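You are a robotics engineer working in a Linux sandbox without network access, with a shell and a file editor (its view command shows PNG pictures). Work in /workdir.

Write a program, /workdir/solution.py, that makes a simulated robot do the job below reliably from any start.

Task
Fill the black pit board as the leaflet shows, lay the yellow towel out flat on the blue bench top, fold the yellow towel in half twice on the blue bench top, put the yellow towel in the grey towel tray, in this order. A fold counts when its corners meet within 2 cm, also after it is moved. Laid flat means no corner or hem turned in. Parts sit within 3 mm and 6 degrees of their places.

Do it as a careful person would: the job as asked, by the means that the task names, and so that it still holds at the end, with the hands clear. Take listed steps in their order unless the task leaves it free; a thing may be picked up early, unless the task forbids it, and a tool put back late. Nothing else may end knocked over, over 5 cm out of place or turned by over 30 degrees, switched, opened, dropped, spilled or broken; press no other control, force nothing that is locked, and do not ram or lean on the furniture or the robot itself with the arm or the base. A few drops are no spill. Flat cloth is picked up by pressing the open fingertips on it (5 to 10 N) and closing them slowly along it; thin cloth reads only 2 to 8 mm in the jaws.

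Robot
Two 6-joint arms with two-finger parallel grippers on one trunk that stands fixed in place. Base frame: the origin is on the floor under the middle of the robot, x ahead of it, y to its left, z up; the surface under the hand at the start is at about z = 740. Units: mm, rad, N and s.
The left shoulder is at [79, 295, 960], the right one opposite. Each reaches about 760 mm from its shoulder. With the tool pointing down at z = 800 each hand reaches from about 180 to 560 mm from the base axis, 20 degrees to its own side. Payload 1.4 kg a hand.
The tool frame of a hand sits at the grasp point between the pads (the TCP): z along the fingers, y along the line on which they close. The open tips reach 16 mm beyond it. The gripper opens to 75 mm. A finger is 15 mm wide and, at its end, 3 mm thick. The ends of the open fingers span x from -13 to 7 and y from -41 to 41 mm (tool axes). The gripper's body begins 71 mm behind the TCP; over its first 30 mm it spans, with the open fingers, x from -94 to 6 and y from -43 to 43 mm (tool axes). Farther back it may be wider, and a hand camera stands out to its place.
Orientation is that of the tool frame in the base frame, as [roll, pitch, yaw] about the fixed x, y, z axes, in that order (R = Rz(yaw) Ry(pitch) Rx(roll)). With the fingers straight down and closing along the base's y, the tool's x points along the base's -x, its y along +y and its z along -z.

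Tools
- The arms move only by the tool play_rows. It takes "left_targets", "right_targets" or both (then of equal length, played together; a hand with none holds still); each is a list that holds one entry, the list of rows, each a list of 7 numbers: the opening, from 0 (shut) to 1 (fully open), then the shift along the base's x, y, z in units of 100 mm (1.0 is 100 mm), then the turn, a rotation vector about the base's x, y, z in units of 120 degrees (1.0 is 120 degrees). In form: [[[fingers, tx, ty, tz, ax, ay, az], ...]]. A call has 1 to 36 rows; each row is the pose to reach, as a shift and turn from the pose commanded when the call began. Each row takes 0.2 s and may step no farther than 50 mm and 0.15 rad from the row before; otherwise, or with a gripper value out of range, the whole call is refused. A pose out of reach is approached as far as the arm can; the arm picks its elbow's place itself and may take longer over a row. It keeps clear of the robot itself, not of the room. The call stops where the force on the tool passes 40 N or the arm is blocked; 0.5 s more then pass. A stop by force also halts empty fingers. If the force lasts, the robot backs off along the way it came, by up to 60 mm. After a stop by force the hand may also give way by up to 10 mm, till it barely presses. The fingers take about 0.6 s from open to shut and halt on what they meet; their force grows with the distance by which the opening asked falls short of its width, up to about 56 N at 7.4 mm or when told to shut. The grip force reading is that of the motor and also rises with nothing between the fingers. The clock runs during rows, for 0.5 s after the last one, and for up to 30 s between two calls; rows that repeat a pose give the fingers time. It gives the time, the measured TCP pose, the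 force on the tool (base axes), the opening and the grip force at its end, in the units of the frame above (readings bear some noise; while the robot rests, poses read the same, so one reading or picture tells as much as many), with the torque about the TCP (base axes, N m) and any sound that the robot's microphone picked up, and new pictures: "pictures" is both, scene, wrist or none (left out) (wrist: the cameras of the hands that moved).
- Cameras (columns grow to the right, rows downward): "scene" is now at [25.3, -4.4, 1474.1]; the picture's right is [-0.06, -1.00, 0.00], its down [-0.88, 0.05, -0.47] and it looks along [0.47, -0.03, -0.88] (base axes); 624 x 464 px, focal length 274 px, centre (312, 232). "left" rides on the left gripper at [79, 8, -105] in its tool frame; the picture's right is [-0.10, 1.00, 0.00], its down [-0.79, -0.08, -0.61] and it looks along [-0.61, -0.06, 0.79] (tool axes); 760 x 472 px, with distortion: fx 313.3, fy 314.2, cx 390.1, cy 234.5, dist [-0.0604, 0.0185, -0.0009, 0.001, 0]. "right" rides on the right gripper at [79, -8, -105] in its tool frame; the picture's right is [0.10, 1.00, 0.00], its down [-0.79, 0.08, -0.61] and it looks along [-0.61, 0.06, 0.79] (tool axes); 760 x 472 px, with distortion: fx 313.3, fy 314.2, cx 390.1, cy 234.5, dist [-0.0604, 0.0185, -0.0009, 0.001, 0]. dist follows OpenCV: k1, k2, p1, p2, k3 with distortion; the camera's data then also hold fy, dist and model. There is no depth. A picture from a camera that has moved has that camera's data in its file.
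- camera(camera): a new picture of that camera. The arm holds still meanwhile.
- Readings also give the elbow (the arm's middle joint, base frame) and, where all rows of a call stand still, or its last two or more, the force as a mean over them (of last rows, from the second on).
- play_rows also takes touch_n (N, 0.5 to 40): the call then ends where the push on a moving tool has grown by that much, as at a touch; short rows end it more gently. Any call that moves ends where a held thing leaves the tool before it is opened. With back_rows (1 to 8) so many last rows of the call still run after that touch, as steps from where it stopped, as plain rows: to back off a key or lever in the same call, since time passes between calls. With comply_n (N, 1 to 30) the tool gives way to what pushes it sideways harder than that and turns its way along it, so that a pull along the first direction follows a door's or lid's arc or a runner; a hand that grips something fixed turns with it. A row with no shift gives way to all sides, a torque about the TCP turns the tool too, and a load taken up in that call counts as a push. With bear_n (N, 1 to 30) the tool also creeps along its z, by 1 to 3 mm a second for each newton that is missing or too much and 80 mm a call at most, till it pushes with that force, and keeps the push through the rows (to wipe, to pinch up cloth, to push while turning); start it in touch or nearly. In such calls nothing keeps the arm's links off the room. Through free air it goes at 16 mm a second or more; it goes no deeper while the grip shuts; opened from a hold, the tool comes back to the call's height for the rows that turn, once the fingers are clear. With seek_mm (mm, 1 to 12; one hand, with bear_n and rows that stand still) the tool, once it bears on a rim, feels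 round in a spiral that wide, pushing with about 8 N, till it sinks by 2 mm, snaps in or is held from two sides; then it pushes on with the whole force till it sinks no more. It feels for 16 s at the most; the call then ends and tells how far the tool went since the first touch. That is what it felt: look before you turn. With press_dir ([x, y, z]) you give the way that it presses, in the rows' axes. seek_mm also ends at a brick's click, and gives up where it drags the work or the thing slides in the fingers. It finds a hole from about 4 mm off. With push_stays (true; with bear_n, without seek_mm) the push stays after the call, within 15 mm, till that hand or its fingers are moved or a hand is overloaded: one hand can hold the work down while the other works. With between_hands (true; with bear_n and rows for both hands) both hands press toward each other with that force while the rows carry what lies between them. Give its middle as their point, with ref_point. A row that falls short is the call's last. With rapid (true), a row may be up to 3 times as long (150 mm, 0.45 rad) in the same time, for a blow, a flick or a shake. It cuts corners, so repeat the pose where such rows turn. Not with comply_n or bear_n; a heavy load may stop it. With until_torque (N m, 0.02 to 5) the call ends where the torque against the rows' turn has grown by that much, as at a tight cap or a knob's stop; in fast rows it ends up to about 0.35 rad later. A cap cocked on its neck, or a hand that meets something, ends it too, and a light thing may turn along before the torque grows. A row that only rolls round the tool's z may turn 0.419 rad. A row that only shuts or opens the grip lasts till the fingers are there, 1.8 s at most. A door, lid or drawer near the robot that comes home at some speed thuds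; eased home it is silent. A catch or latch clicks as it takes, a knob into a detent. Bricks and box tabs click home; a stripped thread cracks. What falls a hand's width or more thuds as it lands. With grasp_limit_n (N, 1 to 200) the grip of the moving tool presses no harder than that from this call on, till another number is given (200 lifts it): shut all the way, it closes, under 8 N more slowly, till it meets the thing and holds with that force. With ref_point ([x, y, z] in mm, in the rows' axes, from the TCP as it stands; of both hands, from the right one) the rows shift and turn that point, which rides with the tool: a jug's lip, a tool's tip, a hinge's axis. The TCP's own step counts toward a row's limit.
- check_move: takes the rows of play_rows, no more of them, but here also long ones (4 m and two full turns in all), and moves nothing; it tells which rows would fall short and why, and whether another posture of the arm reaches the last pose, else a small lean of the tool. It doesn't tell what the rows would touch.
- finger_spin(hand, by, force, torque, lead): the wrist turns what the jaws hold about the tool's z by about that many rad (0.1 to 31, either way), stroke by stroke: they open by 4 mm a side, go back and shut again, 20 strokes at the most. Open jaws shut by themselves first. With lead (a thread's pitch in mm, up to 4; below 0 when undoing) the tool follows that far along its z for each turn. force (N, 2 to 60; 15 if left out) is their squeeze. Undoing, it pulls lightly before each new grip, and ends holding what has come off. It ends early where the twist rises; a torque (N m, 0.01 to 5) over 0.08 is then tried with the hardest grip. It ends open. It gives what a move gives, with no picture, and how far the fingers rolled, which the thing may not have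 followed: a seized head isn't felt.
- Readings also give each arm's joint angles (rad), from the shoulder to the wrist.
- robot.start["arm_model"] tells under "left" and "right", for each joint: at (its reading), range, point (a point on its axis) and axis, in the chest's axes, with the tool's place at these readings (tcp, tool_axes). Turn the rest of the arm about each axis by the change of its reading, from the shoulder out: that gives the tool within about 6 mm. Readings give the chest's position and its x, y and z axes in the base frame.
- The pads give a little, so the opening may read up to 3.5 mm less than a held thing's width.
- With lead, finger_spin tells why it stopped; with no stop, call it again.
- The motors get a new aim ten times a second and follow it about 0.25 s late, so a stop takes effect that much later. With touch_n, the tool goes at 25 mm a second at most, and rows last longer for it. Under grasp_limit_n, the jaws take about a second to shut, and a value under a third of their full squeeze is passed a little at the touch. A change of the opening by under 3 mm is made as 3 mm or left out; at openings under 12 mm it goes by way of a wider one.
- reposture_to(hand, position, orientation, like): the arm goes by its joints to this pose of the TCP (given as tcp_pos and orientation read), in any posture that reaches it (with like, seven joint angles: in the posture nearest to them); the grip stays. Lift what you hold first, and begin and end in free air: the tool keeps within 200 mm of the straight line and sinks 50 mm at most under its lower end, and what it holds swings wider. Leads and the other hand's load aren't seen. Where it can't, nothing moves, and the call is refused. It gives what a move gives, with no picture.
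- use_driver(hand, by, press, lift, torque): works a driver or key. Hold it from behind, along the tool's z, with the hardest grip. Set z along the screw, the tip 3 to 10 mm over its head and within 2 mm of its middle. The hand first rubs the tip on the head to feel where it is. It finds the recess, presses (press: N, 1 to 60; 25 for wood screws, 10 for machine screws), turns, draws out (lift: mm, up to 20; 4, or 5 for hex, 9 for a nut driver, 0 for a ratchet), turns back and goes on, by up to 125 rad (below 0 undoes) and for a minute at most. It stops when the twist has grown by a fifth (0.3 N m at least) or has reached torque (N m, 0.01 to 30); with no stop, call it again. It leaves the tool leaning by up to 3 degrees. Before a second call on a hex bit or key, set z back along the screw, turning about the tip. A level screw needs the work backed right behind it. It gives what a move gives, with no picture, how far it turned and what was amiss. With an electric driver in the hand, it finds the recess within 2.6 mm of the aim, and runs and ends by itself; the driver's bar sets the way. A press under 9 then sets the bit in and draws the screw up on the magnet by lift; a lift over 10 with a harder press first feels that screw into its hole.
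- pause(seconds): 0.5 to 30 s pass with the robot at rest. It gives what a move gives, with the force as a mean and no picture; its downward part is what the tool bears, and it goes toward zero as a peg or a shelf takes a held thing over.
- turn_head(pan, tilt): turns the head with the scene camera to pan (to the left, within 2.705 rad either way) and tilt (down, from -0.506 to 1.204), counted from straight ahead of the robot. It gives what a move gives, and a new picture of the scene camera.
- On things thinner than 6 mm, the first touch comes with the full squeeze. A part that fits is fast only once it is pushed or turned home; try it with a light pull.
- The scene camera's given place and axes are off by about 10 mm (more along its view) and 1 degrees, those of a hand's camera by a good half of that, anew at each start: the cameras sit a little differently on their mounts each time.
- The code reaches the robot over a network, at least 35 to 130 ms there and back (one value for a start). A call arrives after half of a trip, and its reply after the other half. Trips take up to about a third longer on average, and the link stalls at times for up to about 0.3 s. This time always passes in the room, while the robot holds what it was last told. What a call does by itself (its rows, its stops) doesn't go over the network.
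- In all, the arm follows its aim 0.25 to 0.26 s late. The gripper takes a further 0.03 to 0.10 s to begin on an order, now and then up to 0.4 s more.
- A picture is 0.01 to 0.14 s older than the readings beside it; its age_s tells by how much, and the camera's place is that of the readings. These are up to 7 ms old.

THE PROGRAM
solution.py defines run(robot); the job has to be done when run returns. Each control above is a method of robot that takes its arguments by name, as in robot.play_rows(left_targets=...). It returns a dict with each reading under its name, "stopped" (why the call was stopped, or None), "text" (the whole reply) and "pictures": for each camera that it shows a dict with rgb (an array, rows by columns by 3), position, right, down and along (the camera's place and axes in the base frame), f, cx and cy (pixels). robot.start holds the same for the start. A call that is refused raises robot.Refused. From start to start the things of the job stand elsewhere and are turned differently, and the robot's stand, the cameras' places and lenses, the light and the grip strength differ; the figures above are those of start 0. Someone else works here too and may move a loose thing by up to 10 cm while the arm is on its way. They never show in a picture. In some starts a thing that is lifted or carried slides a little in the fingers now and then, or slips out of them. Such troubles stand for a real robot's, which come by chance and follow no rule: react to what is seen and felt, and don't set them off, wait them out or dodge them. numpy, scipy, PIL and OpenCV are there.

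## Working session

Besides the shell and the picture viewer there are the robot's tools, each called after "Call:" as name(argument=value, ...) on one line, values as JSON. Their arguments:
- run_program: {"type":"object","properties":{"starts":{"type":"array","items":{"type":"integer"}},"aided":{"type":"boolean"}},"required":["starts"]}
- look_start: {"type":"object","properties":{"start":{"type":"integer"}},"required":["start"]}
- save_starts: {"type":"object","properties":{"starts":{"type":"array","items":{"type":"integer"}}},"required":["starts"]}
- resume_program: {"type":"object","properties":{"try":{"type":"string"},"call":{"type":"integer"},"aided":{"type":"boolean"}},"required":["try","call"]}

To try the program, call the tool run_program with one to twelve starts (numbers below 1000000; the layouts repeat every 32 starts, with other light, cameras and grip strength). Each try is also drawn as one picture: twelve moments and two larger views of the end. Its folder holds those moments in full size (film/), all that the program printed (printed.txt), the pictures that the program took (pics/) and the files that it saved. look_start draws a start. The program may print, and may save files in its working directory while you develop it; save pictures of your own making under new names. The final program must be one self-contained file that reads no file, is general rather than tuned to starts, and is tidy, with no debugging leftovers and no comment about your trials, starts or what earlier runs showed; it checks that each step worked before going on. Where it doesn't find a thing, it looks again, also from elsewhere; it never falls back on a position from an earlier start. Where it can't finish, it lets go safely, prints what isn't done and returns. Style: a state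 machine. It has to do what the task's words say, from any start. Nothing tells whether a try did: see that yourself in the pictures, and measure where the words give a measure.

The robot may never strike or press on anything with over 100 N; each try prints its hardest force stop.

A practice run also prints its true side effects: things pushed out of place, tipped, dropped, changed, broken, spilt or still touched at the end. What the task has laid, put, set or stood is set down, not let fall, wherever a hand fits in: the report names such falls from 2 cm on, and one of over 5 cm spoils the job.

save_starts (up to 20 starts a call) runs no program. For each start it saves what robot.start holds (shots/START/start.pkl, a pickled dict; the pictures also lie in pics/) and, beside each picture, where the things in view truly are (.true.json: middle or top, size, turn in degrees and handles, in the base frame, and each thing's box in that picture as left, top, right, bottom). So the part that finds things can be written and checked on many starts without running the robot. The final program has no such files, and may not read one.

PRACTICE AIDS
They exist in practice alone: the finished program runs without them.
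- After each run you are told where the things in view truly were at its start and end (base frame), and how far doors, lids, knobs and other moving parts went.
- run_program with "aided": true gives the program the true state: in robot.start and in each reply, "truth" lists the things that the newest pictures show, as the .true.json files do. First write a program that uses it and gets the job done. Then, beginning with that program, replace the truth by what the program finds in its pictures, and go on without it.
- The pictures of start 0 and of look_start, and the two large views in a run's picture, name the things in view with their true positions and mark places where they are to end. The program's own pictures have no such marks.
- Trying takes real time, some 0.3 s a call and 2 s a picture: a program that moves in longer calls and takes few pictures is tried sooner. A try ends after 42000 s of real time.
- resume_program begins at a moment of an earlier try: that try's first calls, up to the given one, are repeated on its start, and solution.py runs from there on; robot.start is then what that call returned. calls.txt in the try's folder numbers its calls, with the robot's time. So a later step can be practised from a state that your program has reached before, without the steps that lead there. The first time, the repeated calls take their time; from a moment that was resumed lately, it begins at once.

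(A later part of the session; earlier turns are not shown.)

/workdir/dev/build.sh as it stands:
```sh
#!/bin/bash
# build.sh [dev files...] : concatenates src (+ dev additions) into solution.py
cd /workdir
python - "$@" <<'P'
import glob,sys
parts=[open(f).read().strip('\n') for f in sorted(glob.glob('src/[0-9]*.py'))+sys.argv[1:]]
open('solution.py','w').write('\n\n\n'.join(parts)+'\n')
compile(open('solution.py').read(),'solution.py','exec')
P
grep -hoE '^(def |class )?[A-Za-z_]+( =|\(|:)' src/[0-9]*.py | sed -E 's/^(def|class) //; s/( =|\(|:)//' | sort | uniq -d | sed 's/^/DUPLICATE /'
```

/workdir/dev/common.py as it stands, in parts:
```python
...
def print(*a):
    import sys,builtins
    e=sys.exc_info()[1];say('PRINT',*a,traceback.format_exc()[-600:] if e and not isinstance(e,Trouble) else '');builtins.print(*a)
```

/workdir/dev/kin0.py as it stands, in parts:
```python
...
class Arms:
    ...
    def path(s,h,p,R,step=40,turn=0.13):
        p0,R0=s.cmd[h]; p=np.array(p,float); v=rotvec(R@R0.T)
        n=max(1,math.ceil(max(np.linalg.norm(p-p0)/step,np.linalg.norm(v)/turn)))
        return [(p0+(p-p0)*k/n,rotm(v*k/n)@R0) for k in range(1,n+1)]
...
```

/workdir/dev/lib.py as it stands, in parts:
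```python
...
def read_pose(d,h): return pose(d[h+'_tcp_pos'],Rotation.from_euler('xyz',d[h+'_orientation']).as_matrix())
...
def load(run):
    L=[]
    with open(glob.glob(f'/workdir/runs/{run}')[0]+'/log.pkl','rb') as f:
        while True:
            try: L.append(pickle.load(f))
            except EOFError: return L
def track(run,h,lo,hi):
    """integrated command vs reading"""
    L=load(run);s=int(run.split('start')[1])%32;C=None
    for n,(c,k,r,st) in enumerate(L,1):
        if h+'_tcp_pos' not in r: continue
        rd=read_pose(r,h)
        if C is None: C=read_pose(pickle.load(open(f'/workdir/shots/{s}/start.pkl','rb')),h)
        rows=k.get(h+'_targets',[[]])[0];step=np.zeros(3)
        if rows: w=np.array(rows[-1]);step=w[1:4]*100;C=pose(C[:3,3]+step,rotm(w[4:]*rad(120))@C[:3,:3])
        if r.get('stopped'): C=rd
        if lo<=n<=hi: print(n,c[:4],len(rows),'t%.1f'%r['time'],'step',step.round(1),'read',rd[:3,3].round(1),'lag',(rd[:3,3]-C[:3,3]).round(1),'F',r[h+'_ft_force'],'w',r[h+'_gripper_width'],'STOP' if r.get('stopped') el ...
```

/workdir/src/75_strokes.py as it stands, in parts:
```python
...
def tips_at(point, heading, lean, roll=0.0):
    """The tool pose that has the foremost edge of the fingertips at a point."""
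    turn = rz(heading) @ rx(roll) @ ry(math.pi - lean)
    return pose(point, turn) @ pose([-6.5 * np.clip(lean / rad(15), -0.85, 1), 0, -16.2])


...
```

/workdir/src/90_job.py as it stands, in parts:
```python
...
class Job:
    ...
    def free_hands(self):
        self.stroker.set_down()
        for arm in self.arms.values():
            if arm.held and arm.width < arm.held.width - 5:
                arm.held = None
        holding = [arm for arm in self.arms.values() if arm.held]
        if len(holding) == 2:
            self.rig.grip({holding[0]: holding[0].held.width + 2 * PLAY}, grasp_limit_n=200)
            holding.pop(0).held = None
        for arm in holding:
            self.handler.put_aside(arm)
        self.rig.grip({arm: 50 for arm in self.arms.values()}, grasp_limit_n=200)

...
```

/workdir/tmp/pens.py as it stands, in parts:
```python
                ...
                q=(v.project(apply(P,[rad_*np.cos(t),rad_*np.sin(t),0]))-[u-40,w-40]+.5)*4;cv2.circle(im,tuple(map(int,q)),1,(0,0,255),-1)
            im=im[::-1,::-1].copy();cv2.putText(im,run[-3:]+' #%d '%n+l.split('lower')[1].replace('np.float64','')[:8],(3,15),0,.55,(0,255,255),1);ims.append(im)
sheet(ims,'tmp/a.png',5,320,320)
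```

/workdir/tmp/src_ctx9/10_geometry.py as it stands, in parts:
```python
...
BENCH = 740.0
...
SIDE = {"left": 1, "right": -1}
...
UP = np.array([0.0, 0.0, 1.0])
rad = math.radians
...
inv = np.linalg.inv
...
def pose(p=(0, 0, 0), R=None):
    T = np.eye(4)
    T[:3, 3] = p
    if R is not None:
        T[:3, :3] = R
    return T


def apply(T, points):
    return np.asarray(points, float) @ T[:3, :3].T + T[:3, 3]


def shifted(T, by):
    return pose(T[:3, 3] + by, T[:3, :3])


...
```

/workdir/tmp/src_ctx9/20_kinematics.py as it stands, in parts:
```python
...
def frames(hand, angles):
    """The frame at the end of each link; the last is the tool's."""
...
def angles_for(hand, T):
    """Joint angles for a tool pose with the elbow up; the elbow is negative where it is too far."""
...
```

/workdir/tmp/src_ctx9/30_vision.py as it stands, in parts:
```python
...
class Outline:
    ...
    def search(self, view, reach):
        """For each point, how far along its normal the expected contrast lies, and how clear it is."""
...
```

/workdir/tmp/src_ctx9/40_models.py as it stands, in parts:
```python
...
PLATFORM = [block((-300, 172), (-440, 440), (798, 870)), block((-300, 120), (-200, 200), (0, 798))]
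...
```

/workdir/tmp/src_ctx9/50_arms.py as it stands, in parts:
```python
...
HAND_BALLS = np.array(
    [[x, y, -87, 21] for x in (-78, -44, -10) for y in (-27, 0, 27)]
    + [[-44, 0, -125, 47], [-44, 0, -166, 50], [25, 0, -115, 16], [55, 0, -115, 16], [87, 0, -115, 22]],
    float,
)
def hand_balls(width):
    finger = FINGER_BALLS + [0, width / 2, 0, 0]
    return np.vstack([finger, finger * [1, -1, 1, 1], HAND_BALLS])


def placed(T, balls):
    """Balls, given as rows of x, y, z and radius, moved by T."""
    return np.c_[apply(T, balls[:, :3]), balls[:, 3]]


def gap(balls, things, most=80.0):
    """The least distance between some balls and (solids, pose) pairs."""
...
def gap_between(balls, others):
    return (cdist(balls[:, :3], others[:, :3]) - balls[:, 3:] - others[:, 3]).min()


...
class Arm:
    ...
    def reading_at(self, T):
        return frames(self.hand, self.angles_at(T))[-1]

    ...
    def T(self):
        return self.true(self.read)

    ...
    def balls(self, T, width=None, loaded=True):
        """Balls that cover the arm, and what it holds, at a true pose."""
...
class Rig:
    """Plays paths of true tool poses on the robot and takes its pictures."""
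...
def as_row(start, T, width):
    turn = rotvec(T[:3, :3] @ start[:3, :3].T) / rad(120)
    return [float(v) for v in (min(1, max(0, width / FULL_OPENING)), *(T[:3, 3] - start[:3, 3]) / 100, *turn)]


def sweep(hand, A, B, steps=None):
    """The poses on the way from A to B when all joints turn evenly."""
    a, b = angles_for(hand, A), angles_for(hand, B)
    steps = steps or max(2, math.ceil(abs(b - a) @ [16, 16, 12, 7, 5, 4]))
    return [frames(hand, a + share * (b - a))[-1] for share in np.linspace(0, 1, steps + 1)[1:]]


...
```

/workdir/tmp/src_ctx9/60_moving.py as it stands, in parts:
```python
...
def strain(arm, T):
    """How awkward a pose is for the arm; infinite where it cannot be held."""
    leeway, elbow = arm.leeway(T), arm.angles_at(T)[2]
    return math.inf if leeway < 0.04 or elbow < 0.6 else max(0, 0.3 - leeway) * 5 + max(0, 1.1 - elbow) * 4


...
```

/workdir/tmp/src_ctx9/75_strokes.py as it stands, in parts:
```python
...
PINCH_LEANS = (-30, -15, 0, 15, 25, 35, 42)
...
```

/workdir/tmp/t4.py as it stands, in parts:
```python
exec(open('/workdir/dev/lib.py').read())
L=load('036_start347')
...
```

```bash
cd /workdir; cat src/45_finding.py; sed -n 1,130p src/40_models.py
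```

```text
# ---------------------------------------------------------------- finding things on the bench

TONE_WEIGHTS = np.array([0.7, 1.0, 1.0], np.float32)


def unhidden(view, things):
    """The mask of the pixels in which none of the things stands before the bench."""
    v, u = np.mgrid[1 : view.size[1] : 3, 1 : view.size[0] : 3]
    rays = view.rays(np.dstack([u, v])).reshape(-1, 3)
    free = (np.isinf(first_hit(things, view.eye, rays)[0]) & (rays[:, 2] < -0.2)).reshape(u.shape)
    free = cv2.erode(free.astype(np.float32), np.ones((3, 3)))
    return cv2.resize(free, tuple(view.size), interpolation=cv2.INTER_LINEAR)


def bench_tone(view, free):
    """The tone of the bench top in this picture."""
    grid = np.mgrid[300:820:8, -460:420:8, 0:1].reshape(3, -1).T + [0, 0, BENCH]
    uv = view.project(grid)
    uv = uv[view.shows(uv) & ((grid - view.eye) @ view.T[:3, 2] > 30)].round().astype(int)
    tones = view.tones[uv[:, 1], uv[:, 0]][free[uv[:, 1], uv[:, 0]] > 0.5]
    blueness = tones[:, 2] - tones[:, 1]
    if len(tones) < 50:
        return tone(BENCH_BLUE)
    return np.median(tones[abs(blueness - np.percentile(blueness, 85)) < 0.06], axis=0)


class Plan:
    """What a picture shows of a level rectangle, seen from straight above: x runs down the rows, y along them."""

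    def __init__(self, view, low, high, z, cell):
        self.low, self.z, self.cell = np.array(low[:2], float), z, cell
        x, y = np.mgrid[low[0] : high[0] : cell, low[1] : high[1] : cell]
        self.points = np.dstack([x, y, np.full(x.shape, z)])
        self.uv = view.project(self.points)
        self.seen = view.shows(self.uv, 1) & ((self.points - view.eye) @ view.T[:3, 2] > 30)
        self.view = view

    def of(self, image):
        return self.view.sample(image, self.uv)

    def point(self, row, column):
        return np.r_[self.low + self.cell * np.array([row, column]), self.z]


def stencil(thing, turn, cell):
    """How a thing differs from the bench when seen from above, and the cells that count."""
    n = int(thing.radius / cell) + 4
    x, y = np.mgrid[-n : n + 1, -n : n + 1] * cell
    eye = np.array([0, 0, BENCH + 5000])
    rays = unit(np.dstack([x, y, np.full(x.shape, BENCH)]).reshape(-1, 3) - eye)
    tones = first_hit([(thing.solids, thing.at([0, 0], turn))], eye, rays)[2].reshape(x.shape + (3,))
    window = cv2.dilate((~np.isnan(tones[..., 0])).astype(np.float32), np.ones((5, 5)))
    difference = np.nan_to_num(tones - tone(BENCH_BLUE)).astype(np.float32) * TONE_WEIGHTS
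    return cv2.GaussianBlur(difference, (0, 0), 0.8), window


def likely_spots(view, thing, free, low, high, count=4):
    """Resting poses at which the colours match a thing's; (score, pose) pairs, the best first."""
    cell = 6.0 if thing.radius > 100 else 3.0
    rim = thing.radius + 5 * cell
    plan = Plan(view, np.array(low[:2]) - rim, np.array(high[:2]) + rim, BENCH + thing.height / 2, cell)
    towel = cv2.dilate(cv2.erode(yellow(view).astype(np.float32), np.ones((5, 5))), np.ones((11, 11)))
    valid = (plan.of(free * (towel < 0.5)) > 0.5) * plan.seen.astype(np.float32)
    found = (plan.of(view.tones) - bench_tone(view, free)).astype(np.float32) * TONE_WEIGHTS * valid[..., None]
    power = (found**2).sum(2)
    turns = [0.0] if thing.radius < 30 else np.arange(0, thing.period - 0.01, rad(10))
    scores = []
    for turn in turns:
        wanted, window = stencil(thing, turn, cell)
        own = (wanted**2).sum(2)
        common = cv2.matchTemplate(found, wanted, cv2.TM_CCORR)
        total = cv2.matchTemplate(np.dstack([power, valid]), np.dstack([window, own]), cv2.TM_CCORR)
        scores.append(2 * common / (total + 0.3 * own.sum()))
    best, which = np.max(scores, axis=0), np.argmax(scores, axis=0)
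    half, spots = len(window) // 2, []
    for _ in range(count):
        row, column = np.unravel_index(best.argmax(), best.shape)
        if best[row, column] > 0.25:
            spots.append((best[row, column], thing.at(plan.point(row + half, column + half), turns[which[row, column]])))
        cv2.circle(best, (int(column), int(row)), int(min(thing.radius * 1.5, 50) / cell), 0, -1)
    return spots


def resting_fit(view, thing, T):
    """Fit a thing that rests on the bench near T; a pen may lie the other way round."""
    spread, turns, ways = [15, 15, 2, 0.7, 0.7, 15], np.radians([-4, 0, 4]), [T]
    if isinstance(thing, Pen):
        spread = [1, 15, 15, 15, 1.0, 0.5]
        ways += [T @ pose([0, 0, thing.length - shift], rx(math.pi)) for shift in (0, 28)]
    if isinstance(thing, Ring):
        turns = np.arange(0, thing.period - 0.01, rad(15))
    reach, fits = min(60, (32 if isinstance(thing, Pen) else 14) * view.focal[0] / norm(T[:3, 3] - view.eye)), []
    for place, turn in map(thing.spot, ways):
        guesses = slide(view, thing.solids, [thing.at(place, turn + t) for t in turns], reach, BENCH_BLUE)
        for _, guess in guesses[: 3 if len(ways) == 1 else 2] or [(0, T)]:
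            middle = view.on_plane(view.project(thing.middle(guess)), BENCH + thing.height / 2)
            start = thing.at(middle, thing.spot(guess)[1])
            fits.append(Fit([view], thing.solids, start, spread, reaches=(6, 4, 3, 2), behind=BENCH_BLUE))
    return max(fits, key=lambda fit: fit.share * math.sqrt(fit.count))


class Scene:
    """What is known of the bench and the things on it."""

    def __init__(self):
        self.bench, self.leaflet = Thing("bench", BENCH_TOP), Thing("leaflet", leaflet_solids())
        self.board, self.tray = Thing("pit board", board_solids()), Thing("tray", tray_solids(), 180)
        self.towel, self.heap, self.parts = None, None, kit()

    def seated(self):
        return [part for part in self.parts if part.seat is not None]

    def things(self, *but):
        """All that has been seen, as (solids, pose) pairs."""
        for part in self.seated():
            part.T = self.board.T @ part.seat
        known = [self.board, self.tray, self.leaflet, self.heap, *self.parts]
        return [(DECK, pose())] + [(t.solids, t.T) for t in known if t and t.T is not None and t not in but]

    def obstacles(self, *but):
        walls = [] if self.bench.T is None else [(WALLS, self.bench.T)]
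        things = [(TRAY_WALLS if solids is self.tray.solids else solids, T) for solids, T in self.things(*but)]
        return things + [(PLATFORM + HEAD_POLE, pose())] + walls

    def covers(self, part):
        """Whether the towel lies on a part or against it."""
        return self.towel and any(self.towel.depth(ball) > -ball[3] - 6 for ball in placed(part.T, part.balls))

    def bounds(self):
        return self.bench.T[:2, 3] - BENCH_HALF, self.bench.T[:2, 3] + BENCH_HALF

    def open_bench(self, view, *but):
        """The mask of the pixels that should show bare bench."""
        free = unhidden(view, view.things + self.things(*but))
        v, u = np.mgrid[1 : view.size[1] : 3, 1 : view.size[0] : 3]
        on_top = (abs(view.on_plane(np.dstack([u, v]), BENCH) - self.bench.T[:3, 3])[..., :2] < BENCH_HALF).all(2)
        return free * cv2.resize(cv2.erode(on_top.astype(np.float32), np.ones((3, 3))), tuple(view.size))

    def find_bench(self, view):
        """Find the bench top; gives the view's pose, set right by that level rectangle and the robot's deck."""
        bare, view = view.among([(SHOULDERS, pose())]), view.among(self.things() + [(PLATFORM, pose())])
        free = unhidden(view, view.things)
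        blue = norm((view.tones - bench_tone(view, free))[..., 1:], axis=2) < 0.13
        mask = cv2.morphologyEx((blue & (free > 0.5)).astype(np.uint8), cv2.MORPH_OPEN, np.ones((5, 5)))
        rim = max(cv2.findContours(mask, cv2.RETR_EXTERNAL, cv2.CHAIN_APPROX_NONE)[0], key=len, default=[])
        if len(rim) < 400:
            raise Trouble("the bench top is not to be seen")
        hull, cut = cv2.convexHull(rim), cv2.erode(free, np.ones((21, 21))) < 0.5
        outer = [p for p in rim[:, 0].tolist() if cv2.pointPolygonTest(hull, p, True) < 1.5 and not cut[p[1], p[0]]]
        rays, seen = view.rays(outer), view.on_plane(rim[:, 0], BENCH)
        guess = pose([seen[:, 0].max() - BENCH_HALF[0], (seen[:, 1].max() + seen[:, 1].min()) / 2, BENCH])

        def misses(d):
            T = nudged(guess, d)
            eye, along = apply(inv(T), view.eye), rays @ T[:3, :3]
            outside = (abs(eye - along * eye[2] / along[:, 2:])[:, :2] - BENCH_HALF).max(1)
            return np.r_[outside / 3, d[2] / 10, d[3:] / rad(0.5)]

        rough = nudged(guess, least_squares(misses, np.zeros(6), loss="soft_l1", x_scale="jac").x)
        fit = Fit([view], BENCH_TOP, rough, [5, 5, 5, 0.3, 0.3, 0.3], reaches=(3, 2), behind=(120, 120, 120))
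        if fit.share < 0.4:
            raise Trouble("the bench's edges are unclear")
        levelled = pose(UP * BENCH) @ inv(fit.T) @ view.T
        bare.T = pose(at_height(view.eye, levelled[2, 3]), levelled[:3, :3])
        deck = Fit([bare], DECK, pose(), [12, 12, 0.1, 0.03, 0.03, 0.03], None, (10, 8, 5, 3, 2), (110, 110, 110))
        T = shifted(bare.T, -deck.T[:3, 3])
        self.bench.T = pose(at_height(T[:3, 3] - levelled[:3, 3], BENCH))
        return T

    def find(self, view, thing, near=None, within=130, least=0.6):
        """Look for a resting thing in a view, all over the bench or near a point; gives its outline's fit."""
        but = [thing, *self.seated()] if thing is self.board else [thing]
        low, high = self.bounds() if near is None else (near[:2] - within, near[:2] + within)
        spots = likely_spots(view, thing, self.open_bench(view, *but), low, high, 6 if thing is self.tray else 3)
        if near is not None:
            spots.sort(key=lambda spot: norm(thing.spot(spot[1])[0] - near) / 400 - spot[0])
        turns = (0, math.pi / 2) if thing is self.tray else (0,)
        for _, T in spots:
            fits = [resting_fit(view.among(self.things(*but)), thing, T @ pose(R=rz(turn))) for turn in turns]
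            fit = max(fits, key=lambda fit: fit.share)
            if fit.share > least and fit.count > 20:
                return fit
        return None

    def find_leaflet(self, view):
        view, solids = view.among(self.things(self.leaflet)), self.leaflet.solids
        behind = self.board.spot()[0] + [250, 0, 0]
        guesses = [pose(behind + [0, y, 0], rz(rad(turn))) for y in (-160, 0, 160) for turn in (-8, 0, 8)]
        fit = resting_fit(view, self.leaflet, slide(view, solids, guesses, 50, BENCH_BLUE)[0][1])
        if fit.share < 0.4:
            raise Trouble("the leaflet is not to be seen")
        self.leaflet.T = fit.T

    def find_towel(self, view):
        """Note the towel's rim, and where it is in the way as a heap."""
        self.towel, self.heap = Patch.seen(view, *self.bounds()), None
        if self.towel:
            feet, top = np.array_split(self.towel.rim - self.towel.middle, 24), UP * 65
            sectors = [np.vstack([foot, foot + UP * 6, 0.55 * foot + top, 0 * top, top]) for foot in feet]
            self.heap = Thing("towel", [Solid(sector) for sector in sectors])
            self.heap.T = pose(self.towel.middle)

    def glimpse(self, view, parts):
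        """Note the likeliest place of each part; a closer look has to confirm it."""
        for part in parts:
            part.T = None
        free, taken = self.open_bench(view), []
        spots = [(*spot, part) for part in parts for spot in likely_spots(view, part, free, *self.bounds())]
        for score, T, part in sorted(spots, key=lambda spot: -spot[0]):
            balls = placed(T, part.balls)
            if score > 0.35 and part.T is None and all(gap_between(balls, other) > -8 for other in taken):
                part.T = T
                taken.append(balls)
# ---------------------------------------------------------------- the things and their shapes

BENCH_BLUE, BLACK, IVORY = (100, 120, 146), (42, 42, 42), (195, 190, 178)
RED, BLUE, BRASS = (160, 35, 32), (38, 68, 135), (150, 120, 50)
ORANGE, GREEN, GREY, YELLOW = (200, 90, 20), (35, 105, 45), (165, 165, 165), (190, 155, 45)
STEEL, WHITE, PAPER, TRAY_GREY = (160, 155, 150), (225, 218, 210), (180, 176, 170), (118, 116, 112)
MIRRORED, CHROME, ANY_BACKDROP = (85, 95, 110), (132, 122, 112), (130, 130, 140)

CAMERA_MOUNT = {
    "left": pose([79.2, 7.7, -104.3], rotm([-0.4964, -0.5474, 1.6017])),
    "right": pose([79.2, -7.7, -103.8], rotm([-0.5335, -0.4838, 1.4152])),
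}


def finger_pieces(colour):
    knee = [[7.3, 6.7, -12.2], [7.3, 1.0, -12.2], [-21.0, 0.2, -2.4], [-17.0, 4.2, -2.4]]
    tip = [[6.5, 2.5, 15.8], [5.4, 0.1, 16.4], [-5.2, 0.0, 15.8], [-5.2, 1.5, 15.8]]
    root = [[8.3, 20.6, -48.0], [-43.0, 1.8, -27.2], [8.3, 22, -55], [8.3, 2, -55], [-56, 3, -55], [-56, 20, -55]]
    return {s: [Solid(np.array(knee + end) * [1, s, 1], colour) for end in (tip, root)] for s in (1, -1)}


FINGER_MASKS = finger_pieces(None)
FINGERS = finger_pieces(BLACK)
PALM = [block((-94, 10), (-75, 75), (-90, -46))]


def gripper(T, width, fingers=FINGER_MASKS):
    """The gripper at tool pose T as (solids, pose) pairs."""
    return [(PALM, T)] + [(fingers[s], T @ pose([0, s * width / 2, 0])) for s in (1, -1)]


PLATE, PEG_TOP, WIDE_PEG_TOP, TUBE_TOP = 14.0, 38.5, 30.5, 46.0


def board_solids():
    rims = ((0.75, 2), (0, 4), (0, 12), (1.5, PLATE))
    plate = [[i * (118 - b), j * (74 - b), z] for b, z in rims for i in (-1, 1) for j in (-1, 1)]
    solids = [Solid(plate, BLACK), turned([(17.8, PLATE), (17.8, 28), (15.3, WIDE_PEG_TOP)], IVORY, (0, -38))]
    for x, colour in ((-84, RED), (84, BLUE)):
        for y in (-40, 40):
            solids.append(turned([(27, PLATE), (27, PLATE + 0.2)], colour, (x, y)))
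            solids.append(turned([(12, PLATE), (12, 36), (9.5, PEG_TOP)], IVORY, (x, y)))
    tubes = ((-38, ORANGE), (0, GREEN), (38, GREY))
    return solids + [turned([(12, PLATE), (12, TUBE_TOP)], colour, (x, 42)) for x, colour in tubes]


def nut_solids(colour):
    """A flange and a hexagon whose flats face the nut's x."""
    corners = rings([(20.9, 5), (20.9, 17.3)], 6, turn=rad(30))
    return [turned([(23, 0), (23, 5)], colour), Solid(np.vstack([corners, rings([(17.5, 20)], 36)]), colour)]


def socket_solids():
    return [
        turned([(25, 0), (25, 27)], MIRRORED, traced=False),
        turned([(24.9, 27), (24.9, 27.3)], STEEL),
        turned([(16, 27.3), (16, 42)], STEEL),
        block((-6.3, 6.3), (-6.3, 6.3), (42, 42.2), (20, 20, 20)),
    ]


def marker_solids():
    barrel = turned([(6.4, 0), (7.4, 1.5), (7.4, 88.3)], ORANGE, sides=24)
    return [barrel, turned([(7.9, 88.3), (7.9, 124), (6.4, 126)], WHITE, sides=24)]


def valve_tool_solids():
    handle = turned([(5.2, 0), (6.7, 2), (6.7, 59), (4.7, 62)], GREEN, sides=24)
    return [handle, turned([(1.8, 62), (1.8, 90)], STEEL, sides=12)]


def tester_solids():
    head = turned([(6.5, 107.7), (8.6, 114), (8.6, 121), (5, 126.5), (2, 128)], BLACK, sides=24)
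    barrel = Solid(rings([(4.9, 0.5), (4.9, 107.7)], 24), CHROME, shiny=True)
    clip = Solid(block((-2, 2), (4, 8.5), (63, 101)).points, CHROME, shiny=True)
    nipple = moved(turned([(4, 7), (4, 15)], BRASS, sides=12), pose([0, 0, 117], rx(rad(90))))
    return [barrel, clip, nipple, head]


def tray_solids():
    def slab(bottom, top):
        return np.vstack([rings([(9, bottom), (9, top)], 16, (i * 104, j * 99)) for i in (-1, 1) for j in (-1, 1)])

    return [Solid(slab(0, 24.5), MIRRORED, traced=False), Solid(slab(24.5, 25), TRAY_GREY)]


def tray_walls():
    along_y = [block((side * 109, side * 113), (-108, 108), (0, 25)) for side in (1, -1)]
    return along_y + [block((-113, 113), (side * 104, side * 108), (0, 25)) for side in (1, -1)]


def leaflet_solids():
    """A sheet that leans back over its foot; its x points away from the reader."""
    sheet = [[x + d, y, z] for x, z in ((-96.5, 0), (43.5, 265)) for y in (-210, 210) for d in (0, 3)]
    return [Solid(sheet, PAPER), block((-93, 96.5), (-210, 210), (0, 2), PAPER)]


BENCH_TOP = [block((-350, 350), (-650, 650), (-0.5, 0), BENCH_BLUE)]
WALLS = [block((350, 450), (-2000, 2000), (-700, 1500)), block((-1500, 450), (650, 750), (-700, 1500))]
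TRAY_WALLS = tray_walls()
DECK = [block((-78, 161), (-426, 426), (867, 868), BLACK)]
SHOULDERS = [block((-200, 95), (side * 230, side * 520), (869, 960)) for side in (1, -1)]
PLATFORM = [block((-300, 172), (-440, 440), (798, 870)), block((-300, 120), (-200, 200), (0, 798))]
HEAD_POLE = [block((-90, 60), (-60, 60), (860, 1520))]


class Thing:
    """A rigid thing, and its pose once it has been seen.

    At rest it has the pose `lying` on the bench, turned any way; it looks the same after a turn by `period`.
    """

    def __init__(self, name, solids, period=360, lying=pose()):
        self.name, self.solids, self.period, self.lying = name, solids, rad(period), lying
        self.T = None
        points = apply(lying, np.vstack([solid.points for solid in solids]))
        self.radius, self.height = norm(points[:, :2], axis=1).max(), points[:, 2].max()

    def at(self, p, turn):
        return pose(at_height(p, BENCH), rz(turn)) @ self.lying

    def spot(self, T=None):
        """Where it rests and how it is turned."""
        foot = (self.T if T is None else T) @ inv(self.lying)
        return at_height(foot[:3, 3], BENCH), bearing(foot[:3, 0])

    def middle(self, T=None):
        return apply((self.T if T is None else T) @ inv(self.lying), [0, 0, self.height / 2])
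```

```bash
cd /workdir; cat > tmp/t5.py <<'E'
exec(open('/workdir/dev/lib.py').read())
rows=[]
for s in sorted(glob.glob('runs/036*')):
    L=load(os.path.basename(s))
    for n,(c,k,r,st) in enumerate(L):
        if k.get('grasp_limit_n')==45:
            h=[h for h in SIDE if h+'_targets' in k][0];T=st[h]['T'];w=st[h]['width']
            if w>28 and T[2,3]<790 and L[n-1][3][h]['width']>46.5:
                lean=math.degrees(math.acos(-T[2,2]));low=apply(T,[[x,y*18,16.2] for x in(-5.5,6.5) for y in(-1,1)])[:,2].min()-740
                rows.append((round(lean/10)*10,round(low,1),w,s[-3:]))
for lean in sorted({r[0] for r in rows}): print(lean,[(r[1],r[2]) if r[2]>37 else r[1] for r in sorted(rows) if r[0]==lean].__repr__().replace('np.float64',''))
E
python tmp/t5.py
```

```text
10 [(4.7), (4.9), (5.5), (5.9), (6.0), (6.2), (6.2), (6.5), (6.7), (6.9), (7.0), (7.1), (7.3), (7.4), (8.1), (8.1), (8.3), (8.5), (8.9), (9.7), (10.5)]
20 [(4.8), (5.0), (6.4), (6.4), (6.6), (7.0), (7.1), (7.5), (8.1), (8.4), (8.4), (9.4), (10.2)]
30 [(4.2), (4.6), (6.0), (6.4), (6.8), (7.0), (7.0), (7.3), (7.5), (7.7), (7.7), (9.8)]
40 [((0.5), 44.0), ((1.2), 43.1), ((1.2), 44.0), ((1.7), 44.0), ((1.7), 44.7), ((4.1), 43.1), (5.3), (5.9), (6.0), (6.1), (6.4), (6.4), (7.2)]
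50 [(3.3)]
```

```bash
cd /workdir; cat > tmp/t6.py <<'E'
exec(open('/workdir/dev/lib.py').read())
import re,collections
C=collections.Counter();ex={}
for s in sorted(glob.glob('runs/036*')):
    L=load(os.path.basename(s))
    for n,(c,k,r,st) in enumerate(L):
        for l in r.get('text','').split('\n'):
            key=re.sub(r'[-\d.]+','#',l)[:90];key=re.sub(r'left|right','H',key)
            C[key]+=1;ex.setdefault(key,(s[-3:],n+1,l,r.get('stopped')))
for k,v in C.most_common():
    if not re.match(r'^(H_|time|chest|head|truth)',k): print(v,str(ex[k])[:420])
E
python tmp/t6.py | head -40
```

```text
4004 ('320', 1, "left joints allow a turn about the tool's z of: [1.92, -1.92]", None)
1470 ('320', 3, 'taken', None)
288 ('320', 34, 'stops so far: 1, the hardest at 76 N', 'stopped in row 16 (left hand): the force on the tool passed its limit at 76 N (the readings are from after the stop); the commanded pose is now the measured one')
12 ('320', 31, "left hand out of reach, approached as far as the arm can: row 6 (row 6: the arm would meet the robot's body; short by 16.0 mm and 0.14 rad)", None)
9 ('320', 353, 'stopped in row 2 (left hand): the held thing left the tool; the commanded pose is now the measured one', 'stopped in row 2 (left hand): the held thing left the tool; the commanded pose is now the measured one')
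5 ('324', 69, 'the left tool went since the first touch: [-1.1, -0.6, 0.8]', None)
4 ('323', 232, 'stopped in row 2 (right hand): the held thing left the tool; the commanded pose is now the measured one', 'stopped in row 2 (right hand): the held thing left the tool; the commanded pose is now the measured one')
4 ('328', 353, 'right hand out of reach, approached as far as the arm can: row 12 (row 12: the arm would meet the other arm; short by 10.0 mm and 0.035 rad)', None)
3 ('321', 27, 'left hand out of reach, approached as far as the arm can: row 10 (row 10: joint 4 at its end (1 is at the shoulder); short by 16.0 mm and 0.035 rad)', None)
2 ('325', 122, "left hand out of reach, approached as far as the arm can: row 1 (row 1: the arm can't take that pose from this posture; short by 0.0 mm and 0.07 rad)", None)
1 ('320', 34, 'stopped in row 16 (left hand): the force on the tool passed its limit at 76 N (the readings are from after the stop); the commanded pose is now the measured one', 'stopped in row 16 (left hand): the force on the tool passed its limit at 76 N (the readings are from after the stop); the commanded pose is now the measured one')
1 ('325', 431, 'stopped in row 4 (right hand): the force on the tool passed its limit at 40 N (the readings are from after the stop); the commanded pose is now the measured one', 'stopped in row 4 (right hand): the force on the tool passed its limit at 40 N (the readings are from after the stop); the commanded pose is now the measured one')
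```

```bash
cd /workdir; cat > tmp/t7.py <<'E'
exec(open('/workdir/dev/lib.py').read())
import re,collections
for s in sorted(glob.glob('runs/036*')):
    L=load(os.path.basename(s))
    for n,(c,k,r,st) in enumerate(L):
        for l in r.get('text','').split('\n'):
            if 'out of reach' in l:
                h=l.split()[0];rows=k[h+'_targets'][0];dt=r['time']-L[n-1][2]['time']
                m=re.search(r'row (\d+)',l);T=read_pose(r,h)
                prev=st[h]['aim'];w=np.array(rows[-1]);goal=prev[:3,3]+100*w[1:4]
                print(s[-3:],n+1,h[0],'rows',len(rows),'dt %.1f'%dt,T[:3,3].round(),'miss',(T[:3,3]-goal).round(),l.split('can: ')[1][:110],'bear' if 'bear_n' in k else '')
E
python tmp/t7.py
```

```text
Traceback (most recent call last):
  File "/workdir/tmp/t7.py", line 8, in <module>
    h=l.split()[0];rows=k[h+'_targets'][0];dt=r['time']-L[n-1][2]['time']
                                                        ~~~~~~~~~^^^^^^^^
KeyError: 'time'
```

```bash
cd /workdir; sed -i "s/dt=r\['time'\]-L\[n-1\]\[2\]\['time'\]/dt=r['time']-max(q[2].get('time',0) for q in L[:n])/" tmp/t7.py; python tmp/t7.py
```

```text
320 31 l rows 10 dt 2.0 [178. 303. 986.] miss [-10.  31.  12.] row 6 (row 6: the arm would meet the robot's body; short by 16.0 mm and 0.14 rad) 
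320 33 l rows 10 dt 1.1 [178. 303. 986.] miss [-117.    4. -304.] row 1 (row 1: the arm would meet the robot's body; short by 8.0 mm and 0.07 rad) 
321 21 l rows 11 dt 2.6 [272. 328. 980.] miss [ 1. -0.  7.] row 9 (row 9: the arm would meet the robot's body; short by 5.0 mm and 0.017 rad) 
321 23 l rows 7 dt 1.0 [272. 328. 979.] miss [-21. 113.   6.] row 1 (row 1: the arm would meet the robot's body; short by 8.0 mm and 0.052 rad) 
321 25 l rows 10 dt 0.9 [272. 328. 979.] miss [-226.   -0.   52.] row 1 (row 1: the arm would meet the robot's body; short by 22.0 mm and 0.07 rad) 
321 27 l rows 14 dt 2.8 [ 166.  472. 1002.] miss [-48.   6.  -2.] row 10 (row 10: joint 4 at its end (1 is at the shoulder); short by 16.0 mm and 0.035 rad) 
325 122 l rows 1 dt 1.4 [336.  -6. 769.] miss [ 6. -7.  8.] row 1 (row 1: the arm can't take that pose from this posture; short by 0.0 mm and 0.07 rad) 
328 34 l rows 13 dt 3.3 [257. 276. 863.] miss [9. 0. 8.] row 12 (row 12: the arm would meet the robot's body; short by 11.0 mm and 0.035 rad) 
328 36 l rows 12 dt 1.7 [256. 277. 861.] miss [-17. -10.  60.] row 1 (row 1: the arm would meet the robot's body; short by 3.0 mm and 0.035 rad) 
328 353 r rows 15 dt 3.0 [ 329. -178.  862.] miss [52.  4. 59.] row 12 (row 12: the arm would meet the other arm; short by 10.0 mm and 0.035 rad) 
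329 27 l rows 10 dt 2.0 [204. 297. 970.] miss [-33. -98.  -7.] row 5 (row 5: the arm would meet the robot's body; short by 32.0 mm and 0.122 rad) 
329 29 l rows 18 dt 1.1 [204. 297. 970.] miss [-337.   26.   62.] row 1 (row 1: the arm would meet the robot's body; short by 16.0 mm and 0.052 rad) 
329 31 l rows 28 dt 4.0 [312. 389. 977.] miss [-192.  -87.   41.] row 16 (row 16: joint 4 at its end (1 is at the shoulder); short by 4.0 mm and 0.052 rad) 
329 33 l rows 17 dt 4.2 [ 209.  262. 1308.] miss [-77. -38.  12.] row 16 (row 16: the arm can't take that pose from this posture; short by 7.0 mm and 0.035 rad) 
340 25 l rows 7 dt 1.1 [246. 350. 970.] miss [-23. 113.  -1.] row 1 (row 1: the arm would meet the robot's body; short by 9.0 mm and 0.052 rad) 
340 27 l rows 10 dt 1.0 [246. 350. 970.] miss [-229.    0.   46.] row 1 (row 1: the arm would meet the robot's body; short by 22.0 mm and 0.07 rad) 
340 29 l rows 13 dt 3.0 [292. 485. 889.] miss [-109.   -8.   25.] row 11 (row 11: joint 6 at its end (1 is at the shoulder); short by 9.0 mm and 0.07 rad) 
342 31 l rows 17 dt 3.8 [168. 269. 988.] miss [  6. -13.  16.] row 14 (row 14: the arm would meet the robot's body; short by 4.0 mm and 0.017 rad) 
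350 317 r rows 19 dt 4.0 [469.  65. 850.] miss [ 13. -10.  37.] row 17 (row 17: the arm would meet the other arm; short by 16.0 mm and 0.017 rad) 
350 320 r rows 4 dt 1.0 [470.  64. 848.] miss [ 13. -12.  59.] row 1 (row 1: the arm would meet the other arm; short by 7.0 mm and 0.0 rad) 
350 321 r rows 5 dt 0.8 [468.  66. 847.] miss [ 12. -10.  68.] row 1 (row 1: the arm would meet the other arm; short by 8.0 mm and 0.0 rad) 
```

```bash
cd /workdir; cat > tmp/t8.py <<'E'
exec(open('/workdir/dev/lib.py').read())
import re,collections
def parts(h,T,w):
    F=frames(h,angles_for(h,T));base,elbow,wrist,j5=(f[:3,3] for f in F[:4])
    knee=elbow+F[2][:3,:3]@[-60,0,0]
    seg=lambda a,b:np.array([[*(a+s*(b-a)),0] for s in np.linspace(0,1,9)])
    return dict(up=seg(base,elbow),fore=seg(elbow,wrist),fore2=seg(knee,wrist),wr=seg(wrist,j5),hand=placed(T,HAND_BALLS),fing=placed(T,hand_balls(w)[:-len(HAND_BALLS)]))
for s in sorted(glob.glob('runs/036*')+glob.glob('runs/01[0-6]*')):
    if not os.path.exists(s+'/log.pkl'): continue
    L=load(os.path.basename(s));last=None
    for n,(c,k,r,st) in enumerate(L):
        if 'meet the other arm' in r.get('text',''):
            P={h:parts(h,read_pose(r,h),r[h+'_gripper_width']) for h in SIDE}
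            key=tuple((read_pose(r,'right')[:3,3]/20).round())
            if key==last: continue
            last=key
            g=sorted((round(gap_between(P['left'][a],P['right'][b])),a,b) for a in P['left'] for b in P['right'])
            print(s[5:],n+1,read_pose(r,'left')[:3,3].round(),read_pose(r,'right')[:3,3].round(),g[:4])
E
python tmp/t8.py
```

```text
011_start65 70 [453. 193. 798.] [458.  86. 855.] [(0, 'hand', 'fing'), (20, 'hand', 'hand'), (32, 'fing', 'fing'), (69, 'fing', 'hand')]
036_start328 353 [237.  74. 808.] [ 329. -178.  862.] [(63, 'hand', 'hand'), (81, 'hand', 'fing'), (102, 'wr', 'hand'), (103, 'fore', 'hand')]
036_start350 317 [682. 109. 816.] [469.  65. 850.] [(43, 'hand', 'hand'), (56, 'hand', 'fing'), (68, 'fore', 'hand'), (73, 'fore2', 'hand')]
036_start350 320 [682. 109. 809.] [470.  64. 848.] [(43, 'hand', 'hand'), (56, 'hand', 'fing'), (66, 'fore', 'hand'), (71, 'fore2', 'hand')]
```

```bash
cd /workdir; cat >> tmp/t8.py <<'E'
            A,B=read_pose(r,'left'),read_pose(r,'right');d=cdist(P['left']['hand'][:,:3],P['right']['hand'][:,:3])-P['left']['hand'][:,3:]-P['right']['hand'][:,3]
            i,j=np.unravel_index(d.argmin(),d.shape);print('   L',HAND_BALLS[i],'sees',apply(inv(A),P['right']['hand'][j,:3]).round(),'R',HAND_BALLS[j],'sees',apply(inv(B),P['left']['hand'][i,:3]).round())
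            print('   aims',st['left']['aim'][:3,3].round(),st['right']['aim'][:3,3].round(),'elbows',r['left_elbow'],r['right_elbow'], angles_for('left',A).round(2),r['left_joint angles'],angles_for('right',B).round(2),r['right_joint angles'])
E
python tmp/t8.py | grep -A2 036
```

```text
036_start328 353 [237.  74. 808.] [ 329. -178.  862.] [(63, 'hand', 'hand'), (81, 'hand', 'fing'), (102, 'wr', 'hand'), (103, 'fore', 'hand')]
   L [ -44.    0. -166.   50.] sees [-166.    7. -222.] R [-78.  27. -87.  21.] sees [-131.  144.  -49.]
   aims [237.  74. 806.] [ 287. -300. 1302.] elbows [165.1, 146.1, 1165.0] [72.0, -295.0, 1224.0] [-0.97  0.68  1.72  1.04 -0.04  0.26] [0.972, 0.682, 0.0, 1.717, 1.035, 1.613, -0.26] [ 0.4  -0.03  2.36  0.38 -0.17 -0.48] [0.4, -0.028, 0.0, 2.363, 0.384, 1.405, -0.482]
036_start350 317 [682. 109. 816.] [469.  65. 850.] [(43, 'hand', 'hand'), (56, 'hand', 'fing'), (68, 'fore', 'hand'), (73, 'fore2', 'hand')]
   L [ -44.    0. -166.   50.] sees [  26.  -54. -239.] R [-78.  27. -87.  21.] sees [-173.   49.  -26.]
   aims [683. 109. 810.] [ 264. -297. 1318.] elbows [311.9, 216.9, 1058.1] [220.0, -147.9, 1130.9] [-0.32  1.19  0.78  0.4  -0.11 -0.1 ] [0.319, 1.192, 0.0, 0.78, 0.396, 1.681, 0.105] [0.76 0.87 1.14 0.65 0.25 0.59] [0.761, 0.866, 0.0, 1.145, 0.649, 1.822, 0.592]
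036_start350 320 [682. 109. 809.] [470.  64. 848.] [(43, 'hand', 'hand'), (56, 'hand', 'fing'), (66, 'fore', 'hand'), (71, 'fore2', 'hand')]
   L [ -44.    0. -166.   50.] sees [  23.  -55. -240.] R [-78.  27. -87.  21.] sees [-171.   50.  -25.]
   aims [682. 109. 816.] [469.  65. 850.] elbows [313.0, 216.0, 1054.0] [221.0, -147.1, 1129.9] [-0.32  1.2   0.78  0.39 -0.11 -0.1 ] [0.319, 1.204, 0.0, 0.777, 0.391, 1.681, 0.105] [0.76 0.87 1.14 0.65 0.25 0.59] [0.757, 0.871, 0.0, 1.143, 0.649, 1.82, 0.592]
```

```bash
cd /workdir; cat > dev/ex11.py <<'E'
import pickle,os
def run(robot):
    rig=Rig(robot);g=np.random.default_rng(int(os.getcwd().split('start')[-1]));out=[]
    A=rig.arms
    def sample(arm,near=None):
        while True:
            p=np.array([g.uniform(230,680),g.uniform(-350,350),BENCH+g.choice([3,50,150,300])]) if near is None else near+[*g.uniform(-330,330,2),0]
            T=tips_at(p,g.uniform(-3.14,3.14),rad(g.choice(PINCH_LEANS)),rad(g.uniform(-30,30)))
            if p[0]>230 and strain(arm,T)<3 and gap(arm.balls(T,44),[(PLATFORM,pose())])>15 and (arm.balls(T,44)[-len(HAND_BALLS)-6:,2]-arm.balls(T,44)[-len(HAND_BALLS)-6:,3]).min()>BENCH: return T
    while len(out)<700:
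        L=sample(A['left']);R=sample(A['right'],apply(L,[0,0,16]));d=gap_between(A['left'].balls(L,44),A['right'].balls(R,44))
        if not 0<d<90: continue
        k={}
        for h,T in(('left',L),('right',R)):
            T=A[h].reading_at(T);k[h+'_targets']=[[as_row(A[h].read,P,44) for P in sweep(h,A[h].read,shifted(T,UP*0),6)]]
        try: t=robot.check_move(**k)['text']
        except robot.Refused as e: t='REFUSED %s'%e
        out.append((A['left'].reading_at(L),A['right'].reading_at(R),t))
    pickle.dump(out,open('probe.pkl','wb'))
E
dev/build.sh dev/ex11.py
```

```text
(no output)
```

Call:
run_program(starts=[1,2], aided=true)

```text
start 1: the program ran to its end; ended at 66 s after 700 calls; force stops 0; side effects: none; picture: runs/037_start1/film.png
truly, at the start (base frame, mm): black pit board middle [580.0, 337.0, 763.0], turned -154.0 degrees; red wheel nut middle [366.0, 477.0, 750.0], turned 8.0 degrees; red wheel nut middle [472.0, 564.0, 750.0], turned -87.0 degrees; blue wheel nut middle [356.0, 359.0, 750.0], turned 19.0 degrees; blue wheel nut middle [420.0, 636.0, 750.0], turned 39.0 degrees; wheel nut socket middle [389.0, 247.0, 761.0], turned 28.0 degrees; orange paint marker middle [355.0, -227.0, 747.0], turned 2.0 degrees; green valve tool middle [347.0, -69.0, 746.0], turned 160.0 degrees; tyre pressure tester middle [425.0, -207.0, 747.0], turned -9.0 degrees; yellow towel middle [589.0, -4.0, 759.0], its own corners [[558.0, 65.0, 743.0], [474.0, -20.0, 743.0], [722.0, -113.0, 743.0], [623.0, 96.0, 744.0]], 38% lying open; tray top [567.0, -243.0, 744.0], turned -89.0 degrees; grey towel tray middle [567.0, -243.0, 752.0], turned -89.0 degrees
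truly, at the end (base frame, mm): black pit board middle [580.0, 337.0, 763.0], turned -154.0 degrees; red wheel nut middle [366.0, 477.0, 750.0], turned 8.0 degrees; red wheel nut middle [472.0, 564.0, 750.0], turned -87.0 degrees; blue wheel nut middle [356.0, 359.0, 750.0], turned 19.0 degrees; blue wheel nut middle [420.0, 636.0, 750.0], turned 39.0 degrees; wheel nut socket middle [389.0, 247.0, 761.0], turned 28.0 degrees; orange paint marker middle [355.0, -227.0, 747.0], turned 2.0 degrees; green valve tool middle [347.0, -69.0, 746.0], turned 160.0 degrees; tyre pressure tester middle [425.0, -207.0, 747.0], turned -9.0 degrees; yellow towel middle [589.0, -4.0, 759.0], its own corners [[558.0, 65.0, 743.0], [474.0, -20.0, 743.0], [722.0, -113.0, 743.0], [623.0, 96.0, 744.0]], 38% lying open; blue bench top top [648.0, 80.0, 740.0], turned -90.0 degrees; tray top [567.0, -243.0, 744.0], turned -89.0 degrees; grey towel tray middle [567.0, -243.0, 752.0], turned -89.0 degrees

start 2: the program ran to its end; ended at 66 s after 700 calls; force stops 0; side effects: none; picture: runs/037_start2/film.png
truly, at the start (base frame, mm): black pit board middle [487.0, 112.0, 763.0], turned -71.0 degrees; red wheel nut middle [311.0, 135.0, 750.0], turned -105.0 degrees; red wheel nut middle [321.0, -8.0, 750.0], turned 18.0 degrees; blue wheel nut middle [368.0, -87.0, 750.0], turned -165.0 degrees; blue wheel nut middle [315.0, 250.0, 750.0], turned 164.0 degrees; wheel nut socket middle [339.0, 414.0, 761.0], turned 81.0 degrees; orange paint marker middle [272.0, -464.0, 747.0], turned -36.0 degrees; green valve tool middle [252.0, -153.0, 746.0], turned 140.0 degrees; tyre pressure tester middle [360.0, -363.0, 747.0], turned -11.0 degrees; yellow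 towel middle [558.0, -171.0, 759.0], its own corners [[541.0, -108.0, 743.0], [437.0, -165.0, 743.0], [667.0, -301.0, 743.0], [614.0, -85.0, 744.0]], 37% lying open; blue bench top top [548.0, -120.0, 740.0], turned -90.0 degrees; tray top [550.0, -452.0, 744.0], turned -114.0 degrees; grey towel tray middle [550.0, -452.0, 752.0], turned -114.0 degrees
truly, at the end (base frame, mm): black pit board middle [487.0, 112.0, 763.0], turned -71.0 degrees; red wheel nut middle [311.0, 135.0, 750.0], turned -105.0 degrees; red wheel nut middle [321.0, -8.0, 750.0], turned 18.0 degrees; blue wheel nut middle [368.0, -87.0, 750.0], turned -165.0 degrees; blue wheel nut middle [315.0, 250.0, 750.0], turned 164.0 degrees; wheel nut socket middle [339.0, 414.0, 761.0], turned 81.0 degrees; orange paint marker middle [272.0, -464.0, 747.0], turned -36.0 degrees; green valve tool middle [252.0, -153.0, 746.0], turned 140.0 degrees; tyre pressure tester middle [360.0, -363.0, 747.0], turned -11.0 degrees; yellow towel middle [558.0, -171.0, 759.0], its own corners [[541.0, -108.0, 743.0], [437.0, -165.0, 743.0], [667.0, -301.0, 743.0], [614.0, -85.0, 744.0]], 37% lying open; blue bench top top [548.0, -120.0, 740.0], turned -90.0 degrees; tray top [550.0, -452.0, 744.0], turned -114.0 degrees; grey towel tray middle [550.0, -452.0, 752.0], turned -114.0 degrees
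```

```bash
cd /workdir; cat > tmp/t9.py <<'E'
exec(open('/workdir/dev/lib.py').read())
import re,collections
D=sum((pickle.load(open(f'runs/037_start{s}/probe.pkl','rb')) for s in (1,2)),[])
C=collections.Counter(re.sub(r'[-\d.]+','#',t)[:260] for _,_,t in D)
for k,v in C.most_common(8): print(v,repr(k))
print([t for _,_,t in D if 'other arm' in t][:3])
E
python tmp/t9.py
```

```text
1220 'every row is in reach'
20 'right hand would fall short: row # (row #: the arm would meet the other arm; short by # mm and # rad; no clear posture reaches the last pose from here; it does with the tool turned by [#, #, #] rad about the base axes)'
19 'left hand would fall short: row # (row #: the arm would meet the other arm; short by # mm and # rad; another posture of the arm reaches the last pose)'
19 'left hand would fall short: row # (row #: the arm would meet the other arm; short by # mm and # rad; another posture of the arm reaches the last pose)\nright hand would fall short: row # (row #: the arm would meet the other arm; short by # mm and # rad; another'
15 'right hand would fall short: row # (row #: the arm would meet the other arm; short by # mm and # rad; no clear posture reaches the last pose from here)'
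13 'left hand would fall short: row # (row #: the arm would meet the other arm; short by # mm and # rad; no clear posture reaches the last pose from here; it does with the tool turned by [#, #, #] rad about the base axes)'
10 'right hand would fall short: row # (row #: the arm would meet the other arm; short by # mm and # rad; another posture of the arm reaches the last pose)'
9 'left hand would fall short: row # (row #: the arm would meet the other arm; short by # mm and # rad; another posture of the arm reaches the last pose)\nright hand would fall short: row # (row #: the arm would meet the other arm; short by # mm and # rad; no clea'
['left hand would fall short: row 6 (row 6: the arm would meet the other arm; short by 73.0 mm and 0.175 rad; no clear posture reaches the last pose from here)', 'left hand would fall short: row 6 (row 6: the arm would meet the other arm; short by 56.0 mm and 0.175 rad; another posture of the arm reaches the last pose)', 'left hand would fall short: row 6 (row 6: the arm would meet the other arm; short by 6.0 mm and 0.017 rad; no clear posture reaches the last pose from here)']
```

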